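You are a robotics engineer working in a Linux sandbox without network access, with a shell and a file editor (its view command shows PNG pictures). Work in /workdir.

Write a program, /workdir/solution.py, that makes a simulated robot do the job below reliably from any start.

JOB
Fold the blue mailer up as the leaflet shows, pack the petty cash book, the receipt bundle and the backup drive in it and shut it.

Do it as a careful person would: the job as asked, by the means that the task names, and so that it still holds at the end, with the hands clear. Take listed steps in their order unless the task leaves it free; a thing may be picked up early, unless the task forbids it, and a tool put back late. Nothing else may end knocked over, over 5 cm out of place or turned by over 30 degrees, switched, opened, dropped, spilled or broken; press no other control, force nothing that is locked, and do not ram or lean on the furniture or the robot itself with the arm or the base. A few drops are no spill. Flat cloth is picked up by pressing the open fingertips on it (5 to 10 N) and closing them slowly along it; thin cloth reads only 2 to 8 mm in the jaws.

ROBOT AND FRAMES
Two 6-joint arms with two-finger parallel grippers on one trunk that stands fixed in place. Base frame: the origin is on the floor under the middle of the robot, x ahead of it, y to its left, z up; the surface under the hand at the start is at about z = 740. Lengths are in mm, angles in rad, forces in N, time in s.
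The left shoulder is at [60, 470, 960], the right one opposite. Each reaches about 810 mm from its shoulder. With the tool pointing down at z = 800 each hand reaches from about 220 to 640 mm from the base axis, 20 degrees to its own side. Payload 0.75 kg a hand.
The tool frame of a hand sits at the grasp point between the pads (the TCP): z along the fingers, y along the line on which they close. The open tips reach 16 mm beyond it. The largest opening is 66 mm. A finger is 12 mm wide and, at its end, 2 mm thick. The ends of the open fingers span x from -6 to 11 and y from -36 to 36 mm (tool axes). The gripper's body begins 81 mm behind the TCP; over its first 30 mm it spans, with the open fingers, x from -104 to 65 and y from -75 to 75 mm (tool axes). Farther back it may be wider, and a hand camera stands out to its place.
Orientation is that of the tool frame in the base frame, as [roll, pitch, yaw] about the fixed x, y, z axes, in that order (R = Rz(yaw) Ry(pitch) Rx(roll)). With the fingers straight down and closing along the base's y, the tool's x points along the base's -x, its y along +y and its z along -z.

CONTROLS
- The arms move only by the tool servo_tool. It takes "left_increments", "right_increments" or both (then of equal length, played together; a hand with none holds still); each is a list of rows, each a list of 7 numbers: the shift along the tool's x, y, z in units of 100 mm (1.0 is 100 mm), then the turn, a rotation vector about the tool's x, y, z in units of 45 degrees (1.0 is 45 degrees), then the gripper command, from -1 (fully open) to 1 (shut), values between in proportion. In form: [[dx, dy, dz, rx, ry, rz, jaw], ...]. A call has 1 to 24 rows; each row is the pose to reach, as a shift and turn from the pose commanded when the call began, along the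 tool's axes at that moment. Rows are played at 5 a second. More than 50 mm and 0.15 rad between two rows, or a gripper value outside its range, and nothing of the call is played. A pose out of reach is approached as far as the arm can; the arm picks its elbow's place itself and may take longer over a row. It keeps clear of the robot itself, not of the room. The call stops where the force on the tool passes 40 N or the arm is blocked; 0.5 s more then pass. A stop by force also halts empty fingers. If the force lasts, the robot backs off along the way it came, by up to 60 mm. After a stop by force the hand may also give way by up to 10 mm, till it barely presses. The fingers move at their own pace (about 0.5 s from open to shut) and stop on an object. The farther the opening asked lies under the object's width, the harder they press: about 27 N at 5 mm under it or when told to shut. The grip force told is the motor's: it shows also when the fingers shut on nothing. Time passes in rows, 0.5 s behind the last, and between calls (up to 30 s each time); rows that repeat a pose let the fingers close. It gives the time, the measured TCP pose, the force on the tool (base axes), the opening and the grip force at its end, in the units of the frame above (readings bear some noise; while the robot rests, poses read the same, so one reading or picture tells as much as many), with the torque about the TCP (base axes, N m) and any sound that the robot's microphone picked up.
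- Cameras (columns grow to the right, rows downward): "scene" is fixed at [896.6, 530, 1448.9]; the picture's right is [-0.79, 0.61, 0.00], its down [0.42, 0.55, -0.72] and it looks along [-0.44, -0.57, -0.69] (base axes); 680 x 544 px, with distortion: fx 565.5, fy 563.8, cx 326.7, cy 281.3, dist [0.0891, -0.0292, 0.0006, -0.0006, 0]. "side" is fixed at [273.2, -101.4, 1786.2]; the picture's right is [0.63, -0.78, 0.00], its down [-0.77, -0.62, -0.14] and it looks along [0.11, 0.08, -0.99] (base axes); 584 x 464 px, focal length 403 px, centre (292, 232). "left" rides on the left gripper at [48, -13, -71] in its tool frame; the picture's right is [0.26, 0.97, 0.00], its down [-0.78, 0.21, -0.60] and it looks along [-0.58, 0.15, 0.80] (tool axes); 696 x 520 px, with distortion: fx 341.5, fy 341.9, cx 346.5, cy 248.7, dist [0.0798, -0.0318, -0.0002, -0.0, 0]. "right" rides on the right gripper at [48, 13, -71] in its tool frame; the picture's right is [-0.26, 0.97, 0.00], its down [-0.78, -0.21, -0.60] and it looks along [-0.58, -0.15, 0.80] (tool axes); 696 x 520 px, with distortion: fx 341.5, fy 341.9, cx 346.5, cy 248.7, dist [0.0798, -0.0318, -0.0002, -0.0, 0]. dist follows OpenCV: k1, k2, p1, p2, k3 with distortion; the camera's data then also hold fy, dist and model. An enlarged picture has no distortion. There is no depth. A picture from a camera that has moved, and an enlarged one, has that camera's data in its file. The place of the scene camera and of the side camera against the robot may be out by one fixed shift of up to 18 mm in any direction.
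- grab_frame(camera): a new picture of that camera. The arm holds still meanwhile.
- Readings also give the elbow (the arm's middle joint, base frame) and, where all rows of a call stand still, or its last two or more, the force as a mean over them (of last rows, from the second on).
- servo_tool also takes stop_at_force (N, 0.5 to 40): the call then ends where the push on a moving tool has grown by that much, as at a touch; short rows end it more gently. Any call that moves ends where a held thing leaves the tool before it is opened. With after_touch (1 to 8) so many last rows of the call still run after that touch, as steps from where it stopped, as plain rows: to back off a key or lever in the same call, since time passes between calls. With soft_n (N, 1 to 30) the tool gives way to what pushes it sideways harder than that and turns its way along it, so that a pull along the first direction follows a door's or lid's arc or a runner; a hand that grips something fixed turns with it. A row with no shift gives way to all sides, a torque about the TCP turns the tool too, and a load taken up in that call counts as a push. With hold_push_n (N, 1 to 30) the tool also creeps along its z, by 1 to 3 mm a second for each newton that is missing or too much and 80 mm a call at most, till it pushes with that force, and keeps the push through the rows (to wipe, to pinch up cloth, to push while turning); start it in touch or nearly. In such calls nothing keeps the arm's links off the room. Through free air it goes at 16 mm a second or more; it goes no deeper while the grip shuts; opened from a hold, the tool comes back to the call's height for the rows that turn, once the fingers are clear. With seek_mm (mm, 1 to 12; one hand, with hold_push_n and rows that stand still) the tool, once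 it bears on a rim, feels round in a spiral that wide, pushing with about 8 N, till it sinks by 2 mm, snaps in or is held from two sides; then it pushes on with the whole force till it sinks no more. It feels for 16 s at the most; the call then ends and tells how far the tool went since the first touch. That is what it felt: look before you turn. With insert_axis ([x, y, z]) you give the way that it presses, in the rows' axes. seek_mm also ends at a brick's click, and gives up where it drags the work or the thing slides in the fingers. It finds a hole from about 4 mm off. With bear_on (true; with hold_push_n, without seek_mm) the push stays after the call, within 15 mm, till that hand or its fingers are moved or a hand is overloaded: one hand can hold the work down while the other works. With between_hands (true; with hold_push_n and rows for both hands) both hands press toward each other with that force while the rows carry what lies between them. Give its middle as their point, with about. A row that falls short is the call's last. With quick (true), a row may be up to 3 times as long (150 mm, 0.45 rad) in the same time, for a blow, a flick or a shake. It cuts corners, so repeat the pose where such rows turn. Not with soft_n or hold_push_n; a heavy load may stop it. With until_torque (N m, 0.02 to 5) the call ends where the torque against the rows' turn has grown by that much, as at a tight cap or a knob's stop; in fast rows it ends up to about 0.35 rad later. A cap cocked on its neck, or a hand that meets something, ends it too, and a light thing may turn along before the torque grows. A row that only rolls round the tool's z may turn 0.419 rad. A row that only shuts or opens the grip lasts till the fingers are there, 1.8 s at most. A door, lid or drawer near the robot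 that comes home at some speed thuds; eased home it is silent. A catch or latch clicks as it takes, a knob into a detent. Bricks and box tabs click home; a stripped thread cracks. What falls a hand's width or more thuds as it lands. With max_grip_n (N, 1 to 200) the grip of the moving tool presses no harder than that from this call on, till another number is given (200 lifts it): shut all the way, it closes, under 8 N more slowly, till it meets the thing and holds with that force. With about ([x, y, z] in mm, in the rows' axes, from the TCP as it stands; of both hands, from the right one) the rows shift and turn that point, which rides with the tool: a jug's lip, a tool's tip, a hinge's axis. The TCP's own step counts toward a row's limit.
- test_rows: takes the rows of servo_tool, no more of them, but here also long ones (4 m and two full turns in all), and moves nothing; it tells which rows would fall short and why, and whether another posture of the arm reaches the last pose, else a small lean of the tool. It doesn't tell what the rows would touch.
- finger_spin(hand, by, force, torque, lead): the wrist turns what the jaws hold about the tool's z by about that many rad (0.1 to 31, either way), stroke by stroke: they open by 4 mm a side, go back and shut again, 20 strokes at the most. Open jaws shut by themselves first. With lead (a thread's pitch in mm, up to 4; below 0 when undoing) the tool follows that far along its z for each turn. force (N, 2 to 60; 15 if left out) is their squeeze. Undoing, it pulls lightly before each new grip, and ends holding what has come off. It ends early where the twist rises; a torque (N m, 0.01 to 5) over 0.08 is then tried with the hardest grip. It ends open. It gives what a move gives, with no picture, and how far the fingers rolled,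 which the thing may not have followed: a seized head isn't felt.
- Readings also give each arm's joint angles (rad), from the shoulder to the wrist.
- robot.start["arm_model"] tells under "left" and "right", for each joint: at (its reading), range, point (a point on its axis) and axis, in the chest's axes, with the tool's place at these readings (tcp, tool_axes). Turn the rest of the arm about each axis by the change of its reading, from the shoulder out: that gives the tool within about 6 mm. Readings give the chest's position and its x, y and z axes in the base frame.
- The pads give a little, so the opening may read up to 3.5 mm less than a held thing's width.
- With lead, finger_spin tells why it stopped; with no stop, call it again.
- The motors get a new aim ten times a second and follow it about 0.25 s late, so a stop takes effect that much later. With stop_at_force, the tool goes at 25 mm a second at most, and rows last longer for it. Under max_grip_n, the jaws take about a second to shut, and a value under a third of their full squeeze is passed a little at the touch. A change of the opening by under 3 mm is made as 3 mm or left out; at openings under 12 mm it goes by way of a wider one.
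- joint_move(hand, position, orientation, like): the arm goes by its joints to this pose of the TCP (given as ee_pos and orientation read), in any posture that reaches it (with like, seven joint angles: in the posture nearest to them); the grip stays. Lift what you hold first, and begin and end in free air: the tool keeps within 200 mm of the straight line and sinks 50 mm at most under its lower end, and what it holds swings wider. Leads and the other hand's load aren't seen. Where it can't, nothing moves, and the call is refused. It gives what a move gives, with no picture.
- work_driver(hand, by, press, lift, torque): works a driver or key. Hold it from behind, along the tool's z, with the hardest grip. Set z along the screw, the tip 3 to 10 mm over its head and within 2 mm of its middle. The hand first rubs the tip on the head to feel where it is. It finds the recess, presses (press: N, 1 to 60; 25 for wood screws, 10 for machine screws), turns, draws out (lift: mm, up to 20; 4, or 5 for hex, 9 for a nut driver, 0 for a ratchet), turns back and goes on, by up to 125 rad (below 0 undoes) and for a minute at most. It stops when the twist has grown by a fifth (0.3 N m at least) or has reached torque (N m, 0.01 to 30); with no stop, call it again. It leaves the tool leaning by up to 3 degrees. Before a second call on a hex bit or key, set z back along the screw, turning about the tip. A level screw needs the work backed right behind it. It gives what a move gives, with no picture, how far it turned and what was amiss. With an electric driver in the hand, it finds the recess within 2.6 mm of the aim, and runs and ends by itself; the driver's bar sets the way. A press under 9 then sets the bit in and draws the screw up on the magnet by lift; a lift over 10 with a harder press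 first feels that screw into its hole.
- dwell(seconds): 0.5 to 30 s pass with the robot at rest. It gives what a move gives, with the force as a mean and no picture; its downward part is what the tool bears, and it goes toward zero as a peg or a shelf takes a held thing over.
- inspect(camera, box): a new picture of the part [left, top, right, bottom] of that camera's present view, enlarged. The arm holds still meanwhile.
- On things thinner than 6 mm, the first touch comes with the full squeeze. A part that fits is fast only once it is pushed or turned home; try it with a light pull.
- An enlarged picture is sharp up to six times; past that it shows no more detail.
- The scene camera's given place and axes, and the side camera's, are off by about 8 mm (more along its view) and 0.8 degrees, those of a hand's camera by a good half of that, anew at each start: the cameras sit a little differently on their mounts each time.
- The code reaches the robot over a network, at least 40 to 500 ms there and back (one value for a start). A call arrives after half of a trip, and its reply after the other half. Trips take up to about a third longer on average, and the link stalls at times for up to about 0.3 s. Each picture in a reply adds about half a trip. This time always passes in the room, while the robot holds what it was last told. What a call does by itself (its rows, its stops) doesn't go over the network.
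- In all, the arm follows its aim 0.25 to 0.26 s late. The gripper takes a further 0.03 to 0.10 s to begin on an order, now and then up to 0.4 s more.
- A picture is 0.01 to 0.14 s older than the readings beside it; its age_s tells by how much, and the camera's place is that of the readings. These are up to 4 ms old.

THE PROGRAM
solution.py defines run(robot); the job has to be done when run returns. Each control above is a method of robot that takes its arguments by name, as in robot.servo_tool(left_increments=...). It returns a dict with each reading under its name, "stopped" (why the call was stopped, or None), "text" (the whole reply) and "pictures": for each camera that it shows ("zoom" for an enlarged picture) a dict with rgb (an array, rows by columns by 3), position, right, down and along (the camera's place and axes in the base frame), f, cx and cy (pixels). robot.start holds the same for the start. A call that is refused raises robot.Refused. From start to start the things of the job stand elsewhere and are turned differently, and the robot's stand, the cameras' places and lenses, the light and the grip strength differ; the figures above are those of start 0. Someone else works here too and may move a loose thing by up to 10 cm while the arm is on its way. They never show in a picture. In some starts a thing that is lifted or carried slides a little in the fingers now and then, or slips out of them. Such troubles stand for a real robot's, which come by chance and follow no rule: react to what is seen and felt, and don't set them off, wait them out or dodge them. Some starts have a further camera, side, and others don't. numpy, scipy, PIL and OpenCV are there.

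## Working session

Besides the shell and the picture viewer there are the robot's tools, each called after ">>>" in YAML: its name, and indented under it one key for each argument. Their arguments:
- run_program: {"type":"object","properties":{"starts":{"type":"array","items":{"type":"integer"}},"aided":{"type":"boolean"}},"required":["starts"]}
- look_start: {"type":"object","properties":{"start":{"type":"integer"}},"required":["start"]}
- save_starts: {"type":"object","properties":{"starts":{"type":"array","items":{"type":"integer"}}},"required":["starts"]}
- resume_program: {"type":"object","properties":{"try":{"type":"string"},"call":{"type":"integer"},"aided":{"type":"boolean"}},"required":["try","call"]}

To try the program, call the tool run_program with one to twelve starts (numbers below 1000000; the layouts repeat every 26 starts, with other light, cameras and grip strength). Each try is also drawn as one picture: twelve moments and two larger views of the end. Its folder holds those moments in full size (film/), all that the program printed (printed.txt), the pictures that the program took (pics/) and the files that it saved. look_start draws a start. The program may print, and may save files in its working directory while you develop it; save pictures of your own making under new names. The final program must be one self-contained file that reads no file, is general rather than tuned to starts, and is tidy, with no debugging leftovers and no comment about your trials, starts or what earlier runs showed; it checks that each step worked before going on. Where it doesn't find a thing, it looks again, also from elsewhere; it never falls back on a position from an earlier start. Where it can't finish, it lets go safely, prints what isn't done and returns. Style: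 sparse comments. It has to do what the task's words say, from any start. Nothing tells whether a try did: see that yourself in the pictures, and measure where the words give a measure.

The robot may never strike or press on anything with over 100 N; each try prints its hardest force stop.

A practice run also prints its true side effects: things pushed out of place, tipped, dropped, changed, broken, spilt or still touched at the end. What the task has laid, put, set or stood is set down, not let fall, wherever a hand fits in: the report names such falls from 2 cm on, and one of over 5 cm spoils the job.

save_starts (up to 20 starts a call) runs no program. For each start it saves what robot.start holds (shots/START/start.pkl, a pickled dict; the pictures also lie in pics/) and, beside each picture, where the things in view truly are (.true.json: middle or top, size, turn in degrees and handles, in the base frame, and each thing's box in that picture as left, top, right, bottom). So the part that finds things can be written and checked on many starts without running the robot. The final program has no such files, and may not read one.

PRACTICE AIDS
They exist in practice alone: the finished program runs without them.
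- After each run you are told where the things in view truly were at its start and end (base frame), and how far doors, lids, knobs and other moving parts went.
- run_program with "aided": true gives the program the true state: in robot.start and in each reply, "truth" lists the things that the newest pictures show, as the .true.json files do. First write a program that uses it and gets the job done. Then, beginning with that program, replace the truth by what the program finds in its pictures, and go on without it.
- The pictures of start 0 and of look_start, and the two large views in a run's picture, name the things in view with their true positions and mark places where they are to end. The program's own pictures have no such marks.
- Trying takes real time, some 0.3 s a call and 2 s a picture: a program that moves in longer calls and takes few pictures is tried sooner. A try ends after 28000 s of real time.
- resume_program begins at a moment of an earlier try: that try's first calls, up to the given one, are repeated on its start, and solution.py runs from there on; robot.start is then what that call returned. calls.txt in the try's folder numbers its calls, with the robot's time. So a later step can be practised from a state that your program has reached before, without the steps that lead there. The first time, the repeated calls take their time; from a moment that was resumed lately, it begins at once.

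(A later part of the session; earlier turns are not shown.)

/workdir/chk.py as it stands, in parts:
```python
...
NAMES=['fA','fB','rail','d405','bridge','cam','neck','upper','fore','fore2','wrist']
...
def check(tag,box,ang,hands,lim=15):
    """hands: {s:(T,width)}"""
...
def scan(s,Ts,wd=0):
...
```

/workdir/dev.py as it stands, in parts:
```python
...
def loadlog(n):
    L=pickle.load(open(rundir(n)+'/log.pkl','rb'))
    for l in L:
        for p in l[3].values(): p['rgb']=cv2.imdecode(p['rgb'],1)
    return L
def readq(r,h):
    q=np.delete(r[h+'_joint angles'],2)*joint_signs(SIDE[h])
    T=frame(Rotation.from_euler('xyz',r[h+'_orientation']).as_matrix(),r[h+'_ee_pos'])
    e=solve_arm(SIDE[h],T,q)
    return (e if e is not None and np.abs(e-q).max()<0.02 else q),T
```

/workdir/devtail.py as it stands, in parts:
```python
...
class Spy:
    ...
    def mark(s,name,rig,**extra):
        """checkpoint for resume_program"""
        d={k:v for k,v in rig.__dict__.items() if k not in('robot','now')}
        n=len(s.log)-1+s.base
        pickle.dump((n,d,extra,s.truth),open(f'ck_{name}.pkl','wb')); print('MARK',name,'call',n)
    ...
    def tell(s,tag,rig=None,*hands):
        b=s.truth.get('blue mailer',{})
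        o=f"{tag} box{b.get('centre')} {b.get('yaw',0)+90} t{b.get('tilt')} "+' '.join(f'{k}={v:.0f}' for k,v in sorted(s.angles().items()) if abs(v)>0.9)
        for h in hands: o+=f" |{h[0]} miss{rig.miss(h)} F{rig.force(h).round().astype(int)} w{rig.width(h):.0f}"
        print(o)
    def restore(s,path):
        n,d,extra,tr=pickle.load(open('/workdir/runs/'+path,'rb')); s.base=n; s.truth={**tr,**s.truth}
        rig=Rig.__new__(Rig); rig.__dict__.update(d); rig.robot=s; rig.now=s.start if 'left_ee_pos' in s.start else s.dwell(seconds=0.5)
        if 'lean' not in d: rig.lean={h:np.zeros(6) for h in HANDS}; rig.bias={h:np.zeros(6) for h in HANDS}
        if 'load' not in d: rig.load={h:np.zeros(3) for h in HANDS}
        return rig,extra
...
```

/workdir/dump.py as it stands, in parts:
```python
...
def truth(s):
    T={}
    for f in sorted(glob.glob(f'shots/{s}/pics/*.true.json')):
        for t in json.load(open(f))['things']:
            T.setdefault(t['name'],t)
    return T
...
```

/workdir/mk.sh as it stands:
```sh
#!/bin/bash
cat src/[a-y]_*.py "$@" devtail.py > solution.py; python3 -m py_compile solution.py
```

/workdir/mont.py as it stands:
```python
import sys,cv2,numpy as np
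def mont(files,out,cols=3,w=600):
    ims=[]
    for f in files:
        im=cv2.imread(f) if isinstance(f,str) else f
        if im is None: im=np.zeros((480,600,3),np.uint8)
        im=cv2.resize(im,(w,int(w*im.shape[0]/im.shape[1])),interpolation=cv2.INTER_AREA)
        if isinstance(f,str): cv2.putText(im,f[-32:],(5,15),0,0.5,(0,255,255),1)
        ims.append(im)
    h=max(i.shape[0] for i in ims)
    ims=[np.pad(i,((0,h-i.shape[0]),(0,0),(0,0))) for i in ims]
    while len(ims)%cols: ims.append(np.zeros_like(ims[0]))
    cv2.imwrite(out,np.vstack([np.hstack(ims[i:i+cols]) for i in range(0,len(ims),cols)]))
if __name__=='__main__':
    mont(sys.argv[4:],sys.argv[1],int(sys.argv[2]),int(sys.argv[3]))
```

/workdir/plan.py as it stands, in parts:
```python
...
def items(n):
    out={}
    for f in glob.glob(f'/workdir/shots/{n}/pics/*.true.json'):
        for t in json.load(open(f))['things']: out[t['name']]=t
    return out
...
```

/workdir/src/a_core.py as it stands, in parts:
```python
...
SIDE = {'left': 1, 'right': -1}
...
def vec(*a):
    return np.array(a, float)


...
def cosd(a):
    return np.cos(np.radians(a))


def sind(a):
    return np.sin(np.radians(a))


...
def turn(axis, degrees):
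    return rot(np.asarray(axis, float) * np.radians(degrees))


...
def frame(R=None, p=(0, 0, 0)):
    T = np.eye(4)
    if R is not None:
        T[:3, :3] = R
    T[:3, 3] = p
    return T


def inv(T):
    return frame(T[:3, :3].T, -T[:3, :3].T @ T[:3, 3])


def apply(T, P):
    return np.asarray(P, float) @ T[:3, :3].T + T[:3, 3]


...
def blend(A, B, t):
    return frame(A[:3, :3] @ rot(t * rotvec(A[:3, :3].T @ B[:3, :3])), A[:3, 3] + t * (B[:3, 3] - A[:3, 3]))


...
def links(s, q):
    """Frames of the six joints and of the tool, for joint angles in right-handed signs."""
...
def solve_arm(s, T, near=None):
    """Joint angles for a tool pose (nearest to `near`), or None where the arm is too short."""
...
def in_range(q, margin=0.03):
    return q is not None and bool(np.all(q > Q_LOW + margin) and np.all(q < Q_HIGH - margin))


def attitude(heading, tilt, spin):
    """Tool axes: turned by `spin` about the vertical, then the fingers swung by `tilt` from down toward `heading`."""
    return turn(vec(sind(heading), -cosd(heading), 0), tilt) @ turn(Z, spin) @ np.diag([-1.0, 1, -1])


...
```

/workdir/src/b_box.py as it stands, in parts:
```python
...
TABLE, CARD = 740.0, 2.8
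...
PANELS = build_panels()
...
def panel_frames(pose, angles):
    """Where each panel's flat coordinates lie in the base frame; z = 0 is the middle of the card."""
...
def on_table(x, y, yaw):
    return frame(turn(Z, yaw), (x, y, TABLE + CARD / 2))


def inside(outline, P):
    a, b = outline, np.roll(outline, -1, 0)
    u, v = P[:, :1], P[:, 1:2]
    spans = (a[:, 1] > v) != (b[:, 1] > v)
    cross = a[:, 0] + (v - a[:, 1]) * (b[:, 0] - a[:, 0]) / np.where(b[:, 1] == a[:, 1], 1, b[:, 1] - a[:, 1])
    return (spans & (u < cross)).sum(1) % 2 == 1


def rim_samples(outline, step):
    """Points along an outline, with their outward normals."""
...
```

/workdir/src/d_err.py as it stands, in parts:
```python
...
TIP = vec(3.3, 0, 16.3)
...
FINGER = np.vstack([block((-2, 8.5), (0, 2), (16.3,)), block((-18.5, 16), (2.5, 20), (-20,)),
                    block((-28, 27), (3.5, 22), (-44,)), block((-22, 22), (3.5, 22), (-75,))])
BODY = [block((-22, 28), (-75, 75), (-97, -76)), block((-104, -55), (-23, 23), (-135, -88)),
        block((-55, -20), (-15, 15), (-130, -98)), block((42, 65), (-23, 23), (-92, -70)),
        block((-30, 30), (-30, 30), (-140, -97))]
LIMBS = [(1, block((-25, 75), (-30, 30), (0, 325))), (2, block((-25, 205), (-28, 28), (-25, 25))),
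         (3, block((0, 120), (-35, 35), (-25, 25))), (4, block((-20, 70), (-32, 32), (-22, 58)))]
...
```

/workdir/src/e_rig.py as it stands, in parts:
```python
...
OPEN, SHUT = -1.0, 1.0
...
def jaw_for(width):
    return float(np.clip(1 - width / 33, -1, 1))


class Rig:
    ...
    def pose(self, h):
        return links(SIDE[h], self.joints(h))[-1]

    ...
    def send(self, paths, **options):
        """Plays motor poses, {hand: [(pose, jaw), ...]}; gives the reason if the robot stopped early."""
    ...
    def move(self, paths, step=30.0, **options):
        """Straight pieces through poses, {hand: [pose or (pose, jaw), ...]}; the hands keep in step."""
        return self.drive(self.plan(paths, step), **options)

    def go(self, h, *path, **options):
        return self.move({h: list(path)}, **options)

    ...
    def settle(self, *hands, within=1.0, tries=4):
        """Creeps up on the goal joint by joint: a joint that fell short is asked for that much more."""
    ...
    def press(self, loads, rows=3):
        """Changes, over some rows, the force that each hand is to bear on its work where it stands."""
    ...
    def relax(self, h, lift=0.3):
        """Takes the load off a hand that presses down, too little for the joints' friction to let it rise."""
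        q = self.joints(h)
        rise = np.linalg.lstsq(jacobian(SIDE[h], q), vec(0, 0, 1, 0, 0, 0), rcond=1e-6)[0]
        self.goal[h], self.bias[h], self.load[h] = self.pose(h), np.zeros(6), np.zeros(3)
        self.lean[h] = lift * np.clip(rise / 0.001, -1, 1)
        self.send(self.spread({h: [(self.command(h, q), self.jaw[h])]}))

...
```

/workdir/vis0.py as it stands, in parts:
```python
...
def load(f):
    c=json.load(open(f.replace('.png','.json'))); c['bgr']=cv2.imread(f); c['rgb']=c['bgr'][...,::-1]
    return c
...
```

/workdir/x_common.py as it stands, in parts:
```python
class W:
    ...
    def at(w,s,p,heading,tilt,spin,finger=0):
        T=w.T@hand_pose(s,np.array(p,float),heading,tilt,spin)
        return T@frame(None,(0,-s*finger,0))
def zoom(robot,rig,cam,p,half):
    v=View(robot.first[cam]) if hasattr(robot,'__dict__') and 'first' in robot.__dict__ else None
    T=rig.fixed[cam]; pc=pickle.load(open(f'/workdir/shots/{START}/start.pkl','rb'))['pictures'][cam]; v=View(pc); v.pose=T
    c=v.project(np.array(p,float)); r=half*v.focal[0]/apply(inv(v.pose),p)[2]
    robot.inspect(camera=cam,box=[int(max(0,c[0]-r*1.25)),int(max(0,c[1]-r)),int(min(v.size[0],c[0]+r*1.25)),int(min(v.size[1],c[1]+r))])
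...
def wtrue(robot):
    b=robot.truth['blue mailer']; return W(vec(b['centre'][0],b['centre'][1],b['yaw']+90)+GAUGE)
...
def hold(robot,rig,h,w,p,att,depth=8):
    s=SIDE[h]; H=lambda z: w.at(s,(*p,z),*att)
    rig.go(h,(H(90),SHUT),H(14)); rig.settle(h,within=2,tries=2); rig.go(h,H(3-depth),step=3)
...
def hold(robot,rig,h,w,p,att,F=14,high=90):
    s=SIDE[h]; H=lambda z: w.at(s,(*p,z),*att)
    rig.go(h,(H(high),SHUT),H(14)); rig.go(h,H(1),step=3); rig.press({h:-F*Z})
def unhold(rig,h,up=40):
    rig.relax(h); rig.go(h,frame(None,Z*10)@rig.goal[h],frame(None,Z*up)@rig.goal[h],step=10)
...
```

```bash
cd /workdir; cat > opt.py <<'EOF'
from chk import *
def plate2(o):
    g=np.stack(np.meshgrid(np.arange(o[:,0].min(),o[:,0].max(),9),np.arange(o[:,1].min(),o[:,1].max(),9)),-1).reshape(-1,2)
    g=g[inside(o,g)]; return np.vstack([np.c_[g,np.zeros(len(g))],rim_samples(o,4)[0]])
PL2={n:plate2(p[3]) for n,p in PANELS.items()}
EQ=lambda H: np.unique(ConvexHull(H).equations.round(5),axis=0).astype(np.float32)
EB=[EQ(b) for b in BODY]; EL=[(i,EQ(P)) for i,P in LIMBS[1:]]
def cloud(box,angs,skip=()):
    P=[(n,apply(F[n],PL2[n])) for F in [panel_frames(box,a) for a in angs] for n in PANELS if n not in skip]
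    return np.vstack([p for n,p in P]).astype(np.float32),np.array(sum([[n]*len(p) for n,p in P],[]))
_EF={}
def dist(e,P):
    d=(e[:,:3]@P.T+e[:,3:]).max(0); i=d.argmin(); return d[i],i
def fast(s,T,wd,P,lab,touch=(),q=None,bonus=6,mq=0.12,low=12):
    """clearance; `touch` panels are ignored for the fingers below 25 mm from the tip"""
    q=solve_arm(s,T,q)
    if q is None or not in_range(q,mq) or abs(q[4])<np.radians(14): return -99,'reach',q
    Q=apply(inv(T),P).astype(np.float32); near=np.abs(Q+vec(0,0,70)).max(1)<150; Qn,ln=Q[near],lab[near]
    best=(60,'')
    if wd not in _EF: _EF[wd]=[EQ((FINGER+Y*wd/2)*vec(1,k,1)) for k in (1,-1)]
    if len(Qn):
        for nm,e in zip(NAMES[2:],EB):
            d,i=dist(e,Qn); best=min(best,(d-1.4,nm+'-'+ln[i]))
        m=~(np.isin(ln,touch)&(Qn[:,2]>-12))
        for e in _EF[wd]:
            if m.any():
                d,i=dist(e,Qn[m]); best=min(best,(d-1.4+(bonus if ln[m][i] not in touch else bonus+10),'f-'+ln[m][i]))
    F=links(s,q)
    for (i,e),nm in zip(EL[1:],NAMES[9:]):
        d,j=dist(e,apply(inv(F[i]),P).astype(np.float32)); best=min(best,(d-1.4,nm+'-'+lab[j]))
    B=np.vstack([apply(T,b) for b in BODY]+[apply(F[i],p) for i,p in LIMBS[2:]])
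    best=min(best,(B[:,2].min()-TABLE-low+10,'TABLE'))
    lo=B[B[:,2]<890]
    if len(lo): best=min(best,(lo[:,0].min()-195+15,'BEAM'))
    return float(best[0]),str(best[1]),q
def dp(s,w,states,hs,ts,sps,maxturn=35,cap=16,**k):
    """states: list of (tip,width,cloud,touch)"""
    A=[(h,t,sp) for h in hs for t in ts for sp in sps]; Rs=np.array([attitude(*a) for a in A]).reshape(len(A),9).astype(np.float32)
    ang=np.degrees(np.arccos(np.clip((Rs@Rs.T-1)/2,-1,1)))
    V=None; back=[]; info=[]; Qp=None
    for tip,wd,(P,lab),touch in states:
        r=[fast(s,w.at(s,tip,*a),wd,P,lab,touch,**k) for a in A]; info.append(r)
        Q=np.array([x[2] if x[2] is not None else np.full(6,99) for x in r],np.float32)
        c=np.array([np.exp(-min(x[0],cap)/4) for x in r])
        if V is None: V=c
        else:
            M=V[None]+np.where((ang<=maxturn)&(np.abs(Q[:,None,5]-Qp[None,:,5])<1.5),ang**2*1e-5,1e9); back.append(M.argmin(1)); V=M.min(1)+c
        Qp=Q
    i=V.argmin(); path=[i]
    for b in back[::-1]: i=b[i]; path.append(i)
    for st,r,i in zip(states,info,path[::-1]): print(np.round(st[0]),A[i],round(r[i][0]),r[i][1],np.degrees(r[i][2]).round().astype(int) if r[i][2] is not None else '')
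EOF
cat > c3.py <<'EOF'
import os; os.environ['OPENBLAS_NUM_THREADS']='1'
from opt import *
w=W((399,0,0)); box=on_table(399,0,0)
k=int(sys.argv[1]); nm='earBL' if k>0 else 'earFL'
def E(ph,r=47,z=20,off=6): return vec(k*(66.5-r*sind(ph)+off*cosd(ph)),105+r*cosd(ph)+off*sind(ph),z)
S=[(E(ph),0,cloud(box,[{'back':b,'front':89,'wingL':wg,nm:ph,'earBL' if k<0 else 'x':90} for b,wg in((87,0),(91,20))],skip=('floor','outerL','topL','innerL','innerR','topR','outerR')),(nm,)) for ph in (-8,20,50,80,105,130,155)]
dp(1,w,S,range(-165,16,15),(10,20,30,40,50,58),range(-225,120,15))
EOF
(time python3 c3.py 1) > /tmp/o1 2>&1 & python3 c3.py -1 > /tmp/o2 2>&1; wait; cat /tmp/o1 /tmp/o2
```

```text
[ 79. 151.  20.] (-120, 50, 105) 14 TABLE [ -19   57   68  -51   75 -101]
[ 56. 151.  20.] (-90, 50, -225) 14 TABLE [-21  42 102 -78  47 -93]
[ 34. 140.  20.] (-60, 50, -195) 14 TABLE [ -33   35  121 -136   30  -67]
[ 21. 119.  20.] (-30, 40, -165) 12 f-earBL [-50  33 116 118  14   1]
[20. 99. 20.] (-30, 40, -180) 11 d405-earFL [-52  34 112 108  15  25]
[27. 79. 20.] (0, 30, -180) 11 f-earBL [-57  41  91  42  39  92]
[41. 65. 20.] (15, 30, -210) 6 cam-lid [-58  48  76  37  52 130]

real	0m11.447s
user	0m10.500s
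sys	0m0.285s
[-79. 151.  20.] (-45, 40, 90) 16 f-earFL [-53  24 137 166  22  52]
[-56. 151.  20.] (-60, 40, 75) 20 f-earFL [ -42   26  133 -147   21   27]
[-34. 140.  20.] (-60, 40, 75) 26 f-earFL [ -41   28  128 -140   19   21]
[-21. 119.  20.] (-60, 40, 75) 24 rail-wingL [ -42   30  123 -135   16   15]
[-20.  99.  20.] (-60, 50, 60) 18 TABLE [ -43   34  124 -154   30   48]
[-27.  79.  20.] (-75, 50, 45) 18 TABLE [ -40   36  118 -123   32   31]
[-41.  65.  20.] (-90, 50, 30) 15 f-earFL [-38  39 111 -99  37  20]
```

```bash
cd /workdir; sed -i 's/(np.abs(Q\[:,None,5\]-Qp\[None,:,5\])<1.5),ang\*\*2\*1e-5,1e9)/(np.abs(Q[:,None,5]-Qp[None,:,5])<0.9)\&(np.abs(Q[:,None,3]-Qp[None,:,3])<0.6),ang**2*4e-5,1e9)/; s/abs(q\[4\])<np.radians(14): return -99,.reach./abs(q[4])<np.radians(20): return -99,"reach"/' opt.py
sed -i 's/(-8,20,50,80,105,130,155)/(-8,20,50,80,105,128,148)/; s/range(-165,16,15),(10,20,30,40,50,58)/range(-165,31,15),(12,20,28,36,44,52)/' c3.py
python3 c3.py 1 > /tmp/o1 2>&1 & python3 c3.py -1 > /tmp/o2 2>&1; wait; cat /tmp/o1; echo; cat /tmp/o2
```

```text
[ 79. 151.  20.] (-105, 52, -30) 13 TABLE [-19  52  82 -62  63  50]
[ 56. 151.  20.] (-90, 52, -30) 14 rail-wingL [-21  43 101 -80  49  73]
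[ 34. 140.  20.] (-75, 44, -15) 17 rail-wingL [-29  36 112 -92  30  69]
[ 21. 119.  20.] (-75, 44, 0) 14 neck-wingL [-32  36 112 -95  28  55]
[20. 99. 20.] (-75, 52, 0) 8 cam-earFL [ -33   39  112 -112   35   71]
[26. 81. 20.] (-75, 52, 15) 7 cam-earFL [ -35   40  109 -111   33   53]
[37. 68. 20.] (-60, 52, 30) 0 cam-earFL [ -41   40  110 -142   25   67]

[-79. 151.  20.] (-75, 44, -225) 14 f-earFL [ -38   27  136 -127   32  -50]
[-56. 151.  20.] (-75, 44, -225) 20 f-earFL [ -35   28  132 -120   31  -55]
[-34. 140.  20.] (-75, 44, -225) 20 TABLE [ -35   30  126 -114   29  -61]
[-21. 119.  20.] (-75, 44, -225) 20 TABLE [ -36   32  121 -111   28  -67]
[-20.  99.  20.] (-75, 44, -225) 17 cam-wingL [ -39   33  118 -110   26  -70]
[-26.  81.  20.] (-75, 44, -225) 18 f-earFL [ -42   34  117 -112   24  -71]
[-37.  68.  20.] (-90, 44, -225) 13 f-earFL [-40  37 110 -88  32 -97]
```

```bash
cd /workdir; sed -i "s/'earBL' if k<0 else 'x':90/'earFL' if k>0 else 'x':85/" c3.py
python3 c3.py 1 > /tmp/o1 2>&1 & python3 c3.py -1 > /tmp/o2 2>&1; wait; cat /tmp/o1; echo; cat /tmp/o2
```

```text
[ 79. 151.  20.] (-15, 44, -165) 5 d405-earFL [-46  37 110 107  22  19]
[ 56. 151.  20.] (-15, 44, -165) 9 cam-wingL [-49  35 114 109  24  14]
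[ 34. 140.  20.] (-15, 44, -165) 10 f-earBL [-52  35 115 106  26  14]
[ 21. 119.  20.] (-15, 36, -180) 7 f-earBL [-54  34 109  73  22  60]
[20. 99. 20.] (30, 36, -180) 9 neck-front [-61  48  80  42  61  95]
[26. 81. 20.] (0, 28, -180) 10 f-earFL [-56  41  90  38  39  96]
[37. 68. 20.] (0, 28, -180) 10 d405-front [-56  44  85  36  41  98]

[-79. 151.  20.] (-90, 52, -75) 15 f-earFL [ -30   32  130 -106   45  143]
[-56. 151.  20.] (-75, 52, -60) 19 TABLE [ -33   31  133 -127   42  150]
[-34. 140.  20.] (-75, 52, -60) 19 TABLE [ -33   33  128 -123   40  145]
[-21. 119.  20.] (-75, 44, -60) 17 d405-wingL [ -37   32  120 -109   27  126]
[-20.  99.  20.] (-75, 44, -60) 19 f-earFL [ -39   33  117 -108   25  122]
[-26.  81.  20.] (-75, 44, -60) 15 f-earFL [ -42   34  115 -109   24  121]
[-37.  68.  20.] (-90, 44, -60) 14 d405-wingL [-40  37 109 -86  32  96]
```

```bash
cd /workdir; python3 - <<'EOF'
s=open('opt.py').read()
s=s.replace("for tip,wd,(P,lab),touch in states:","for tip,wd,(P,lab),touch,nrm in states:")
s=s.replace("r=[fast(s,w.at(s,tip,*a),wd,P,lab,touch,**k) for a in A]","r=[fast(s,w.at(s,tip,*a),wd,P,lab,touch,**k) if nrm is None or -attitude(*a)[:,2]@nrm>0.15 else (-99,'side',None) for a in A]")
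open('opt.py','w').write(s)
s=open('c3.py').read()
s=s.replace(",(nm,)) for ph",",(nm,),vec(k*cosd(ph),sind(ph),0)) for ph").replace("'earFL' if k>0 else 'x':85","'earFL' if k>0 else 'x':int(sys.argv[2])").replace("(-8,20,50,80,105,128,148)","(-8,15,35,55,80,105,128,148)")
open('c3.py','w').write(s)
EOF
python3 c3.py 1 85 > /tmp/o1 2>&1 & python3 c3.py 1 0 > /tmp/o2 2>&1; wait; cat /tmp/o1; echo; cat /tmp/o2; python3 c3.py -1 0
```

```text
[ 79. 151.  20.] (-120, 52, -210) 14 f-earBL [ -19   58   68  -53   76 -145]
[ 60. 152.  20.] (-90, 52, -210) 14 TABLE [ -20   43  101  -80   49 -106]
[ 44. 147.  20.] (-90, 52, -210) 14 TABLE [ -22   42  105  -83   48 -104]
[ 31. 137.  20.] (-75, 52, -195) 14 TABLE [ -28   38  116 -109   38  -92]
[ 21. 119.  20.] (-75, 52, -180) 13 TABLE [ -31   38  116 -113   37 -106]
[20. 99. 20.] (-75, 52, -165) 5 f-earFL [ -34   38  114 -114   35 -123]
[26. 81. 20.] (-75, 52, -165) 3 f-earFL [ -35   40  110 -113   33 -126]
[37. 68. 20.] (-75, 52, -165) 0 cam-wingL [ -36   41  106 -110   32 -130]

[ 79. 151.  20.] (-120, 52, -75) 16 f-earBL [-19  59  66 -53  77  79]
[ 60. 152.  20.] (-105, 52, -60) 19 TABLE [-19  49  88 -64  61  83]
[ 44. 147.  20.] (-90, 52, -45) 19 TABLE [-22  42 103 -82  48  90]
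[ 31. 137.  20.] (-75, 44, -15) 15 d405-wingL [-29  36 112 -93  30  69]
[ 21. 119.  20.] (-75, 44, 0) 14 neck-wingL [-32  36 112 -95  28  55]
[20. 99. 20.] (-75, 52, 0) 8 cam-earFL [ -33   39  112 -112   35   71]
[26. 81. 20.] (-75, 52, 15) 7 cam-earFL [ -35   40  109 -111   33   53]
[37. 68. 20.] (-60, 52, 30) 0 cam-earFL [ -41   40  110 -142   25   67]
[-79. 151.  20.] (-60, 44, -105) 14 f-earFL [ -46   25  138 -160   29 -143]
[-60. 152.  20.] (-75, 52, -120) 19 TABLE [ -34   31  135 -129   42 -149]
[-44. 147.  20.] (-75, 52, -120) 19 TABLE [ -33   32  131 -126   41 -152]
[-31. 137.  20.] (-75, 52, -120) 19 TABLE [ -33   33  128 -124   39 -155]
[-21. 119.  20.] (-75, 52, -120) 19 TABLE [ -35   35  124 -123   37 -158]
[-20.  99.  20.] (-75, 52, -120) 16 rail-wingL [ -37   36  121 -124   35 -160]
[-26.  81.  20.] (-75, 44, -135) 16 f-earFL [ -42   34  116 -111   24 -162]
[-37.  68.  20.] (-90, 52, -150) 14 TABLE [ -38   39  112 -101   39 -157]
```

```bash
cd /workdir; sed -i "s/r=47,z=20/r=52,z=25/; s/(12,20,28,36,44,52)/(36,42,48,54,60)/; s/range(-165,31,15)/range(-130,-39,10)/; s/128,148/125,143/" c3.py
python3 c3.py 1 85 > /tmp/o1 2>&1 & python3 c3.py 1 0 > /tmp/o2 2>&1; wait; cat /tmp/o1; echo; cat /tmp/o2
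```

```text
[ 80. 156.  25.] (-110, 54, -15) 15 TABLE [-17  54  77 -60  69  31]
[ 59. 157.  25.] (-90, 54, 0) 17 TABLE [-19  44 101 -81  51  45]
[ 42. 151.  25.] (-90, 54, 0) 17 TABLE [-21  42 105 -84  50  48]
[ 27. 140.  25.] (-70, 48, 0) 17 rail-wingL [ -30   34  117 -110   31   73]
[ 16. 120.  25.] (-70, 48, 0) 19 f-earFL [ -33   34  117 -114   29   74]
[15. 97. 25.] (-80, 54, 0) 7 f-earFL [ -32   39  111 -107   39   65]
[20. 80. 25.] (-80, 54, 15) 5 rail-wingL [ -33   41  108 -106   38   47]
[30. 67. 25.] (-70, 60, 15) 2 f-earFL [ -36   43  111 -131   39   72]

[ 80. 156.  25.] (-110, 54, -195) 15 TABLE [ -17   53   79  -60   69 -148]
[ 59. 157.  25.] (-90, 54, -180) 17 TABLE [ -19   43  103  -82   51 -134]
[ 42. 151.  25.] (-90, 54, -180) 17 TABLE [ -21   41  106  -85   49 -131]
[ 27. 140.  25.] (-70, 48, -180) 17 rail-wingL [ -30   34  118 -112   31 -105]
[ 16. 120.  25.] (-70, 48, -165) 16 rail-wingL [ -34   34  118 -116   29 -119]
[15. 97. 25.] (-70, 48, -165) 12 cam-wingL [ -37   35  115 -118   27 -121]
[20. 80. 25.] (-70, 54, -150) 7 rail-wingL [ -37   39  114 -127   33 -127]
[30. 67. 25.] (-70, 54, -150) 3 rail-wingL [ -38   40  110 -125   31 -131]
```

```bash
cd /workdir; cat >> x_common.py <<'EOF'
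def lean(s,w,tip,finger,tu,tv,spin):
    d=vec(np.tan(np.radians(tu)),-np.tan(np.radians(tv)))
    return w.at(s,tip,np.degrees(np.arctan2(d[1],d[0])),np.degrees(np.arctan(np.linalg.norm(d))),spin,finger)
def shift(T,d): return frame(None,d)@T
def about(T,p,axis,deg):
    R=turn(axis,deg); return frame(R,p-R@p)@T
def pry(robot,rig,h,T,edge,out,L,end,follow,dwell=3):
    """T: open tool whose outer finger stands on the table 6 mm outside `edge` (base frame point)"""
    rig.go(h,(shift(T,Z*45),OPEN),shift(T,Z*9)); rig.settle(h,tries=2)
    rig.go(h,shift(T,-Z*3),step=3); z0=rig.pose(h)[2,3]-T[2,3]; robot.tell(f'down {z0:.1f}',rig,h)
    rig.relax(h,0.1)
    rig.send({h:[(rig.aim[h],SHUT)]},max_grip_n=2); robot.tell('shut',rig,h)
    rig.go(h,shift(T,Z*(z0-2)),step=2); rig.press({h:-6*Z},rows=1); rig.load[h]=np.zeros(3)
    T0=shift(T,Z*z0); ax=np.cross(out,Z)
    G=lambda a: shift(about(T0,edge,ax,follow*a),out*L*(cosd(a)-1)+Z*L*sind(a))
    rig.go(h,*[G(a) for a in np.linspace(0,end*0.6,4)[1:]],step=4); robot.tell('half',rig,h)
    rig.go(h,*[G(a) for a in np.linspace(end*0.6,end,3)[1:]],step=4); robot.tell('lifted',rig,h)
    rig.now=robot.dwell(seconds=dwell); robot.tell('held',rig,h)
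    rig.send({h:[(rig.aim[h],OPEN)]},max_grip_n=200); robot.tell('open',rig,h)
    return z0
def ang(robot,n,default=0):
    for k,v in robot.NAMES.items():
        if v==n and k in robot.truth: return robot.truth[k].get('now',default)
    return default
def wait(robot,rig,t): rig.now=robot.dwell(seconds=t)
EOF
cat > e16.py <<'EOF'
START=15
def experiment(robot):
    rig,x=robot.restore('033_start15/ck_pose2.pkl')
    L,R='left','right'
    Zm=lambda u,v,half=70,cam='side': zoom(robot,rig,cam,(400+u,v,760),half)
    Zm(-60,40); w=wtrue(robot); eu,ev=w.T[:3,0],w.T[:3,1]
    rig.go(L,w.at(1,(-60,170,130),-90,15,0))
    hold(robot,rig,R,w,(25,28),(-90,22,100),F=22,high=110); w=wtrue(robot); robot.tell('hold',rig,R)
    T=lean(1,w,(-141.2,38,0),33,5,15,90)
    z0=pry(robot,rig,L,T,apply(w.T,(-135.2,38,2)),-eu,68.7,35,0.4)
    Zm(-90,40); robot.tell('rest'); w=wtrue(robot)
    def Fp(th):
        tu=np.interp(th,[14,45,100,150],[6,12,5,0]); d=np.interp(th,[14,60],[14,11])
        r=68.7*cosd(th)+1.4*sind(th)-d*np.tan(np.radians(tu+4))-np.interp(th,[25,60],[4,0]); z=2.4+68.7*sind(th)-1.4*cosd(th)-d
        if th>70: r,z=57*cosd(th)+2*sind(th),2.4+57*sind(th)-2*cosd(th)
        return lean(1,w,(-66.5-r,38,z+z0-1),33,tu,15,90)
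    S=shift(Fp(14),-eu*11)
    rig.go(L,shift(S,Z*30),S,step=10); robot.tell('ready',rig,L)
    rig.go(L,Fp(14),Fp(20),Fp(30),Fp(45),step=4); robot.tell('45',rig,L)
    rig.go(L,*[Fp(t) for t in (60,75,90,105,120,135,145,154)],step=8); robot.tell('154',rig,L,R)
    if ang(robot,'front')<100: Zm(-60,40); robot.tell('?')
    rig.settle(L,tries=2); Zm(-50,-120,110,'scene'); wait(robot,rig,5); robot.tell('held',rig,L)
    rig.go(L,*[Fp(t) for t in (135,115,95,78)],shift(Fp(78),Z*60),step=15); Zm(-60,40); robot.tell('free',rig,L)
    if ang(robot,'front')<60: return
    unhold(rig,R,110); robot.mark('front',rig)
    B=lambda th,v=84,r=76: w.at(1,(66.5+r*cosd(th)+6*sind(th),v,r*sind(th)-6*cosd(th)+2),-100,65,-100)
    rig.move({R:[w.at(-1,(-10,170,130),-90,25,-10)],L:[w.at(1,(0,220,150),-90,30,-10)]})
    hold(robot,rig,R,w,(-20,160),(-90,40,-120),F=20); w=wtrue(robot); robot.tell('hold',rig,R)
    rig.go(L,shift(B(42,220),Z*80),B(42,190),B(42,120)); rig.go(L,B(42),step=10)
    rig.go(L,*[B(t) for t in np.linspace(42,148,11)[1:]],step=7); Zm(30,60,110); robot.tell('148',rig,L)
    rig.go(L,B(158),step=5); robot.tell('158',rig,L); rig.settle(L,tries=2); robot.tell('settled',rig,L)
    Zm(0,-100,130,'scene'); wait(robot,rig,5); robot.tell('held',rig,L)
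    rig.go(L,*[B(t) for t in np.linspace(158,72,7)[1:]],B(72,200),step=15); Zm(30,60,130); robot.tell('free',rig,L)
    unhold(rig,R,110); hold(robot,rig,R,w,(-12,55),(-90,10,-180),F=20,high=110); w=wtrue(robot); robot.tell('hold',rig,R)
    robot.mark('walls',rig)
EOF
cat > c2.py <<'EOF'
from chk import *
w=W((398,2,0)); box=on_table(398,2,0)
T=lean(1,w,(-141.2,38,0),33,5,15,90); edge=apply(w.T,(-135.2,38,2)); out=-w.T[:3,0]; ax=np.cross(out,Z)
G=lambda a: shift(about(T,edge,ax,0.4*a),out*68.7*(cosd(a)-1)+Z*68.7*sind(a))
H=w.at(-1,(25,28,1),-90,22,100)
for a in (0,35): check(a,box,{'back':52,'front':a},{1:(G(a),40),-1:(H,0)},10); print(G(a)[:3,2])
print(scan(1,[w.at(1,(10,140,110),-90,12,-75),w.at(1,(-60,170,130),-90,15,0),shift(T,Z*45)]))
print(scan(-1,[w.at(-1,(10,140,110),-90,12,-75),shift(H,Z*110),H,w.at(-1,(-10,170,130),-90,25,-10),w.at(-1,(-20,160,90),-90,40,-120),w.at(-1,(-12,55,110),-90,10,-180)]))
A,Bq=w.at(-1,(10,140,110),-90,12,-75),shift(H,Z*110)
for t in (0,.25,.5,.75,1): check(t,box,{'back':52},{-1:(blend(A,Bq,t),0)},20); print(np.degrees(solve_arm(-1,blend(A,Bq,t))))
A,Bq=w.at(-1,(-20,160,110),-90,40,-120),w.at(-1,(-12,55,110),-90,10,-180)
for t in (0,.25,.5,.75,1): check(t,box,{'back':90,'front':90},{-1:(blend(A,Bq,t),0)},20)
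B=lambda th,v=84,r=76: w.at(1,(66.5+r*cosd(th)+6*sind(th),v,r*sind(th)-6*cosd(th)+2),-100,65,-100)
check('rod',box,{'back':153,'front':90},{1:(B(158),0)},12)
EOF
python3 c2.py
```

```text
0 q1[  -7   28 -145] L.fA-front:-2 L.fB-front:1 q-1[ 24  42 129] HH cam-rail:53
[ 0.08 -0.26 -0.96]
35 q1[ -22   47 -131] L.fA-front:-1 q-1[ 24  42 129] HH cam-rail:34
[-0.15 -0.26 -0.95]
margin29(j5) q3[-15,-6] q4[34,55] q5[-146,42] low(119, 'd405') xmin206
margin21(j1) q3[7,63] q4[39,61] q5[-141,136] low(57, 'd405') xmin325
0 q-1[ 11  55 -41]
[ 39.75  26.71  90.94  11.23  55.14 -41.1 ]
0.25 q-1[14 60  2]
[40.49 31.19 83.58 14.49 59.77  2.01]
0.5 q-1[18 60 45]
[41.13 34.35 78.8  18.38 60.46 44.68]
0.75 q-1[21 58 89]
[42.46 36.25 76.19 20.61 57.69 88.61]
1 q-1[ 19  54 136]
[ 44.81  37.99  73.44  19.12  54.23 135.52]
0 q-1[  60   41 -137]
0.25 q-1[  44   43 -132]
0.5 q-1[  30   48 -130] R.rail-lid:13 R.rail-tuck:12 R.rail-wingR:19 R.cam-wingR:8
0.75 q-1[  18   54 -130] R.cam-lid:7 R.cam-tuck:11 R.cam-wingR:8 R.wrist-tuck:19
1 q-1[   7   61 -134] R.cam-lid:15 R.cam-tuck:15 R.cam-wingR:15 R.wrist-tuck:12
rod q1[-90  60 144] L.fA-back:-1 L.fA-lid:-3 L.fA-earBL:1 L.fA-wingL:-2 L.fB-back:3 L.fB-lid:-4 L.fB-earBL:4 L.fB-wingL:-5 L.cam-earBL:12 L.cam-outerL:10 L.cam-topL:10 L.cam-innerL:10 L.cam-TABLE:17
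```

```bash
cd /workdir; ./mk.sh x_common.py e16.py
```

```text
(no output)
```

>>> resume_program:
  try: "033_start15"
  call: 112
  aided: true

```text
start 15: the program ran to its end; ended at 270 s after 28 calls; force stops 0; side effects: records is still touched; picture: runs/034_start15/film.png
truly, at the start (base frame, mm): blue mailer middle [335.0, 11.0, 741.0], turned -92.0 degrees; petty cash book middle [694.0, -173.0, 748.0], turned 175.0 degrees; blue mailer inside top [339.0, 10.0, 743.0], turned -92.0 degrees; receipt bundle middle [517.0, -294.0, 748.0], turned -155.0 degrees; backup drive middle [722.0, 280.0, 748.0], turned -37.0 degrees; blue mailer left outer wall middle [341.0, 153.0, 741.0], turned to 0.0 degrees (shut 90.0, open 0.0); blue mailer left wall top middle [342.0, 191.0, 741.0], turned to 0.0 degrees (shut 90.0, open 0.0); blue mailer right inner wall middle [327.0, -207.0, 741.0], turned to 0.0 degrees (shut 90.0, open 0.0); blue mailer right wall top middle [329.0, -170.0, 741.0], turned to 0.0 degrees (shut 90.0, open 0.0); blue mailer left front ear middle [241.0, 149.0, 741.0], turned to -0.0 degrees (shut 90.0, open 0.0); blue mailer left inner wall middle [344.0, 229.0, 741.0], turned to 0.0 degrees (shut 90.0, open 0.0); blue mailer right outer wall middle [330.0, -132.0, 741.0], turned to 0.0 degrees (shut 90.0, open 0.0); blue mailer right back ear middle [430.0, -128.0, 741.0], turned to 0.0 degrees (shut 90.0, open 0.0); blue mailer left back ear middle [440.0, 142.0, 741.0], turned to 0.0 degrees (shut 90.0, open 0.0); blue mailer front wall middle [235.0, 14.0, 741.0], turned to 0.0 degrees (shut 90.0, open 0.0); blue mailer back wall middle [437.0, 7.0, 741.0], turned to -0.0 degrees (shut 90.0, open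 0.0)
truly, at the end (base frame, mm): blue mailer middle [404.0, 6.0, 741.0], turned -90.0 degrees; petty cash book middle [694.0, -173.0, 748.0], turned 175.0 degrees; blue mailer inside top [408.0, 6.0, 743.0], turned -90.0 degrees; receipt bundle middle [517.0, -294.0, 748.0], turned -155.0 degrees; backup drive middle [722.0, 280.0, 748.0], turned -37.0 degrees; blue mailer back wall middle [492.0, 6.0, 768.0], turned to 49.8 degrees (shut 90.0, open 0.0); blue mailer right outer wall middle [403.0, -137.0, 742.0], turned to 0.0 degrees (shut 90.0, open 0.0); blue mailer right back ear middle [491.0, -129.0, 767.0], turned to 0.0 degrees (shut 90.0, open 0.0); blue mailer front wall middle [303.0, 6.0, 742.0], turned to 0.1 degrees (shut 90.0, open 0.0); blue mailer right wall top middle [403.0, -175.0, 742.0], turned to 0.2 degrees (shut 90.0, open 0.0); blue mailer right front ear middle [303.0, -129.0, 742.0], turned to 0.1 degrees (shut 90.0, open 0.0); blue mailer lid middle [556.0, 6.0, 844.0], turned to 0.2 degrees (shut 90.0, open 0.0); blue mailer left front ear middle [304.0, 141.0, 742.0], turned to 0.0 degrees (shut 90.0, open 0.0); blue mailer left outer wall middle [404.0, 149.0, 742.0], turned to 0.0 degrees (shut 90.0, open 0.0); blue mailer right lid wing middle [557.0, -117.0, 845.0], turned to 0.0 degrees (shut 90.0, open 0.0); blue mailer right inner wall middle [403.0, -212.0, 742.0], turned to -0.0 degrees (shut 90.0, open 0.0)
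truly, parts that move: blue mailer left outer wall turns from 90 (shut) to 0 (open) degrees: 0 at the start, 0 to 0 on the way, 0 at the end; blue mailer left wall top turns from 90 (shut) to 0 (open) degrees: 0 at the start, 0 to 0.2 on the way, 0.2 at the end; blue mailer right inner wall turns from 90 (shut) to 0 (open) degrees: 0 at the start, 0 to 0 on the way, -0 at the end; blue mailer right wall top turns from 90 (shut) to 0 (open) degrees: 0 at the start, 0 to 0.2 on the way, 0.2 at the end; blue mailer left front ear turns from 90 (shut) to 0 (open) degrees: -0 at the start, -0 to -0 on the way, 0 at the end; blue mailer left inner wall turns from 90 (shut) to 0 (open) degrees: 0 at the start, 0 to 0 on the way, 0 at the end; blue mailer right outer wall turns from 90 (shut) to 0 (open) degrees: 0 at the start, 0 to 0.2 on the way, 0 at the end; blue mailer right back ear turns from 90 (shut) to 0 (open) degrees: 0 at the start, 0 to 0 on the way, 0 at the end
hold box[403.0, 7.0, 741.0] 0.0 t0 back=50 |r miss[1.1 1.7 3.3] F[ 8  8 21] w0
down 1.6 box[403.0, 7.0, 741.0] 0.0 t0 back=50 |l miss[-0.4  1.7  4.5] F[-6  9 15] w66
shut box[404.0, 6.0, 741.0] 0.0 t0 back=50 |l miss[-3.7 -1.5  0.2] F[-5  3  0] w44
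half box[404.0, 6.0, 741.0] 0.0 t0 back=50 |l miss[ 0.1  0.1 -0.6] F[-3  4  0] w28
lifted box[404.0, 6.0, 741.0] 0.0 t0 back=50 |l miss[-0.2 -0.5  1.9] F[-2  3  2] w0
held box[404.0, 6.0, 741.0] 0.0 t0 back=50 |l miss[ 0.1 -0.8  1.7] F[-1  2  2] w0
open box[404.0, 6.0, 741.0] 0.0 t0 back=50 |l miss[ 0.3 -0.9  1.6] F[-4  4  2] w66
rest box[404.0, 6.0, 741.0] 0.0 t0 back=50
ready box[404.0, 6.0, 741.0] 0.0 t0 back=50 |l miss[-1.1 -0.4  0.8] F[0 1 2] w66
45 box[404.0, 6.0, 741.0] 0.0 t0 back=50 |l miss[-1.5  1.8 -1. ] F[ 2 -1 -4] w66
154 box[404.0, 6.0, 741.0] 0.0 t0 back=50 |l miss[ 0.1 -0.3  1.3] F[-6  6  1] w66 |r miss[0.7 0.  3.1] F[ 3  2 20] w0
? box[404.0, 6.0, 741.0] 0.0 t0 back=50
held box[404.0, 6.0, 741.0] 0.0 t0 back=50 |l miss[ 1.2 -0.1 -0.4] F[-3  4  1] w66
free box[404.0, 6.0, 741.0] 0.0 t0 back=50 |l miss[-0.5  1.1 -0.3] F[ 0  0 -4] w66
```

```bash
cd /workdir; cat > lg.py <<'EOF'
from dev import *
n=sys.argv[1]; h=sys.argv[2]; a,b=int(sys.argv[3]),int(sys.argv[4]); f=float(sys.argv[5]) if len(sys.argv)>5 else 0
err=pickle.load(open('runs/007_start15/ck_cal.pkl','rb'))[1]['error'][h]
np.set_printoptions(precision=1)
for i,l in list(enumerate(loadlog(n)))[a:b]:
    r=l[2]
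    if h+'_ee_pos' not in r: continue
    q,_=readq(r,h); T=links(SIDE[h],q+np.radians(err[:6]))[-1]; w=r[h+'_gripper_width']
    print(i,l[0][:5],r['time'],'tip',apply(T,TIP+Y*f*w/2),'w',w,'g',r[h+'_finger_force'],'F',np.array(r[h+'_force']),[(t['name'][12:],t['now']) for t in r.get('truth',[]) if 'now' in t and abs(t['now'])>0.5 and 'back wall' not in t['name']],{k:v for k,v in l[1].items() if 'incr' not in k})
EOF
python3 lg.py 34 left 5 18 -1; echo; python3 lg.py 27 left 8 24 1; echo; python3 lg.py 30 left 0 20 1
```

```text
5 servo 221.7 tip [336.7 173.2 870.8] w 0.0 g 25.9 F [ 3.3 -3.2 -1.8] [] {}
6 servo 223.0 tip [336.8 173.  871.1] w 0.0 g 25.7 F [ 3.  -2.3 -1.6] [] {}
7 servo 227.3 tip [322.7  44.3 754.2] w 66.0 g 0.1 F [ 0.8 -1.5  3.4] [] {}
8 servo 228.2 tip [323.3  41.7 753. ] w 66.0 g 0.1 F [-3.   5.4  1.9] [] {}
9 servo 229.1 tip [322.5  43.2 752.6] w 66.0 g 0.0 F [ 3.3 -5.9 -3.7] [] {}
10 servo 230.8 tip [323.5  44.  747. ] w 66.0 g 0.2 F [-5.5  9.1 14.8] [] {}
11 servo 231.7 tip [323.4  44.2 747.1] w 66.0 g 0.1 F [-1.9  1.9 -0.7] [] {}
12 servo 237.4 tip [309.1  42.2 746.2] w 44.4 g 1.8 F [-4.7  3.2 -0.4] [] {'max_grip_n': 2}
13 servo 238.5 tip [309.1  40.8 745.2] w 44.6 g 1.8 F [-3.5  2.9  9.5] [] {}
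14 servo 239.4 tip [309.  41. 745.] w 44.4 g 1.9 F [-3.5  2.9 19.3] [] {}
15 servo 241.6 tip [309.8  42.4 763.6] w 28.2 g 0.1 F [-3.4  3.7 -0.3] [] {}
16 servo 243.5 tip [303.   41.7 779.1] w 0.0 g 15.5 F [-1.8  3.2  2.3] [] {}
17 dwell 247.2 tip [303.3  41.4 778.9] w 0.0 g 16.5 F [-1.4  2.   1.9] [] {'seconds': 3}

8 servo 114.1 tip [503.3 197.8 747.2] w 66.0 g 0.1 F [ 9.6 -5.5 -3.5] [] {}
9 servo 115.0 tip [506.2 196.1 750.9] w 66.0 g 0.0 F [-7.   4.6  1.8] [] {}
10 servo 116.9 tip [507.6 195.4 741.2] w 66.0 g 0.0 F [-7.5  4.9  5.1] [] {}
11 servo 117.8 tip [507.8 195.5 741.2] w 65.8 g 0.1 F [ 8.8 -5.5  1.1] [] {}
12 servo 123.5 tip [510.9 185.1 742. ] w 29.8 g 3.1 F [ 1.1  3.7 -0.3] [] {'max_grip_n': 3}
13 servo 129.6 tip [510.7 145.7 793.6] w 18.8 g 0.1 F [-1.4  0.8  2.5] [('left lid wing', 23.7)] {}
14 servo 130.5 tip [511.9 134.5 795.4] w 0.0 g 13.0 F [-8.6  5.8  0.7] [('left lid wing', 23.7)] {}
15 dwell 134.2 tip [512.2 134.  795.3] w 0.0 g 20.7 F [-6.   4.   0.5] [('left lid wing', 23.7)] {'seconds': 3}
16 servo 135.1 tip [509.4 191.1 797.9] w 66.0 g 0.1 F [ 9.  -6.4 -1.6] [('left lid wing', 23.7)] {'max_grip_n': 200}
17 servo 136.4 tip [491.  263.4 841.8] w 66.0 g 0.0 F [ 8.2 -3.8 -1.2] [('left lid wing', 23.7)] {}
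18 servo 137.5 tip [490.2 264.2 841.6] w 66.0 g 0.0 F [ 7.4 -3.3 -0.3] [('left lid wing', 23.7)] {}
19 servo 139.6 tip [490.1 264.4 841.9] w 66.0 g 0.0 F [ 7.1 -3.6 -1.4] [('left lid wing', 23.7)] {}
20 servo 142.1 tip [490.2 264.6 842.3] w 66.0 g 0.0 F [ 6.1 -3.2 -2.1] [('left lid wing', 23.7)] {}
21 servo 143.8 tip [490.2 264.7 842.5] w 66.0 g 0.1 F [ 5.  -3.1 -1.6] [('left lid wing', 23.7)] {}
22 servo 145.1 tip [490.2 264.8 842.7] w 66.0 g 0.1 F [ 5.7 -2.6 -1.7] [('left lid wing', 23.7)] {}

0 start 145.1 tip [489.9 265.  842.7] w 66.0 g 0.0 F [ 4.3 -2.5 -1.7] [('left lid wing', 23.7)] {}
2 servo 146.3 tip [490. 265. 843.] w 66.0 g 0.0 F [ 5.6 -2.4 -2.2] [('left lid wing', 23.7)] {}
3 servo 148.0 tip [490.2 265.  843.2] w 66.0 g 0.0 F [ 4.6 -1.5 -1.9] [('left lid wing', 23.7)] {}
4 servo 149.5 tip [490.3 265.  843.4] w 66.0 g 0.0 F [ 4.2 -2.1 -2.7] [('left lid wing', 23.7)] {}
5 servo 151.2 tip [490.4 265.1 843.9] w 66.0 g 0.0 F [ 5.2 -2.6 -1.5] [('left lid wing', 23.7)] {}
6 servo 152.5 tip [490.5 265.1 844.1] w 66.0 g 0.0 F [ 3.8 -1.5 -1.3] [('left lid wing', 23.7)] {}
7 servo 155.8 tip [494.1 202.4 748.4] w 66.0 g 0.0 F [-4.5  2.4  3. ] [('left lid wing', 23.7)] {}
8 servo 158.1 tip [497.8 160.6 745.3] w 66.0 g 0.0 F [-5.2  2.8  3.6] [('left lid wing', 23.7)] {}
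```

```bash
cd /workdir; cat >> x_common.py <<'EOF'
def pry(robot,rig,h,T,edge,out,L,end,follow,dwell=2.5,w2=36,bias=2,shrink=3):
    rig.go(h,(shift(T,Z*45),OPEN),shift(T,Z*9)); rig.settle(h,tries=2)
    rig.go(h,shift(T,-Z*3),step=3); z0=rig.pose(h)[2,3]-T[2,3]; robot.tell(f'down {z0:.1f}',rig,h)
    rig.relax(h,0.1)
    rig.send({h:[(rig.aim[h],jaw_for(48))]}); robot.tell('shut',rig,h)
    T0=shift(T,Z*z0); rig.goal[h]=shift(rig.goal[h],Z*0); T0=rig.goal[h]
    rig.press({h:-9*Z},rows=2)
    rig.send({h:[(rig.aim[h],jaw_for(w2))]}); robot.tell('tight',rig,h)
    rig.load[h]=np.zeros(3); ax=np.cross(out,Z)
    def G(a):
        r=L-bias-shrink*a/end
        return shift(about(T0,edge,ax,follow*a),out*(r*cosd(a)-L)+Z*r*sind(a))
    rig.go(h,*[G(a) for a in np.linspace(0,end*0.5,4)],step=4); robot.tell('half',rig,h)
    rig.go(h,*[G(a) for a in np.linspace(end*0.5,end,3)[1:]],step=4); robot.tell('lifted',rig,h)
    rig.now=robot.dwell(seconds=dwell); robot.tell('held',rig,h)
    rig.send({h:[(rig.aim[h],OPEN)]}); robot.tell('open',rig,h)
    return z0
EOF
python3 - <<'EOF'
s=open('e16.py').read()
s=s.replace("""    T=lean(1,w,(-141.2,38,0),33,5,15,90)
    z0=pry(robot,rig,L,T,apply(w.T,(-135.2,38,2)),-eu,68.7,35,0.4)
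    Zm(-90,40); robot.tell('rest'); w=wtrue(robot)
""","""    for tv,w2,bias in ((15,36,2),(0,34,3),(0,28,4)):
        Zm(-115,-40,40); w=wtrue(robot)
        T=lean(1,w,(-141.2,38,0),33,5,tv,90)
        z0=pry(robot,rig,L,T,apply(w.T,(-135.2,38,2)),-eu,68.7,35,0.4,w2=w2,bias=bias)
        if ang(robot,'front')>7: break
        rig.go(L,shift(rig.goal[L],-eu*10+Z*10))
    else: return
    z0+=(tv==0)*1.35; w=wtrue(robot)
""")
open('e16.py','w').write(s)
EOF
./mk.sh x_common.py e16.py
```

```text
(no output)
```

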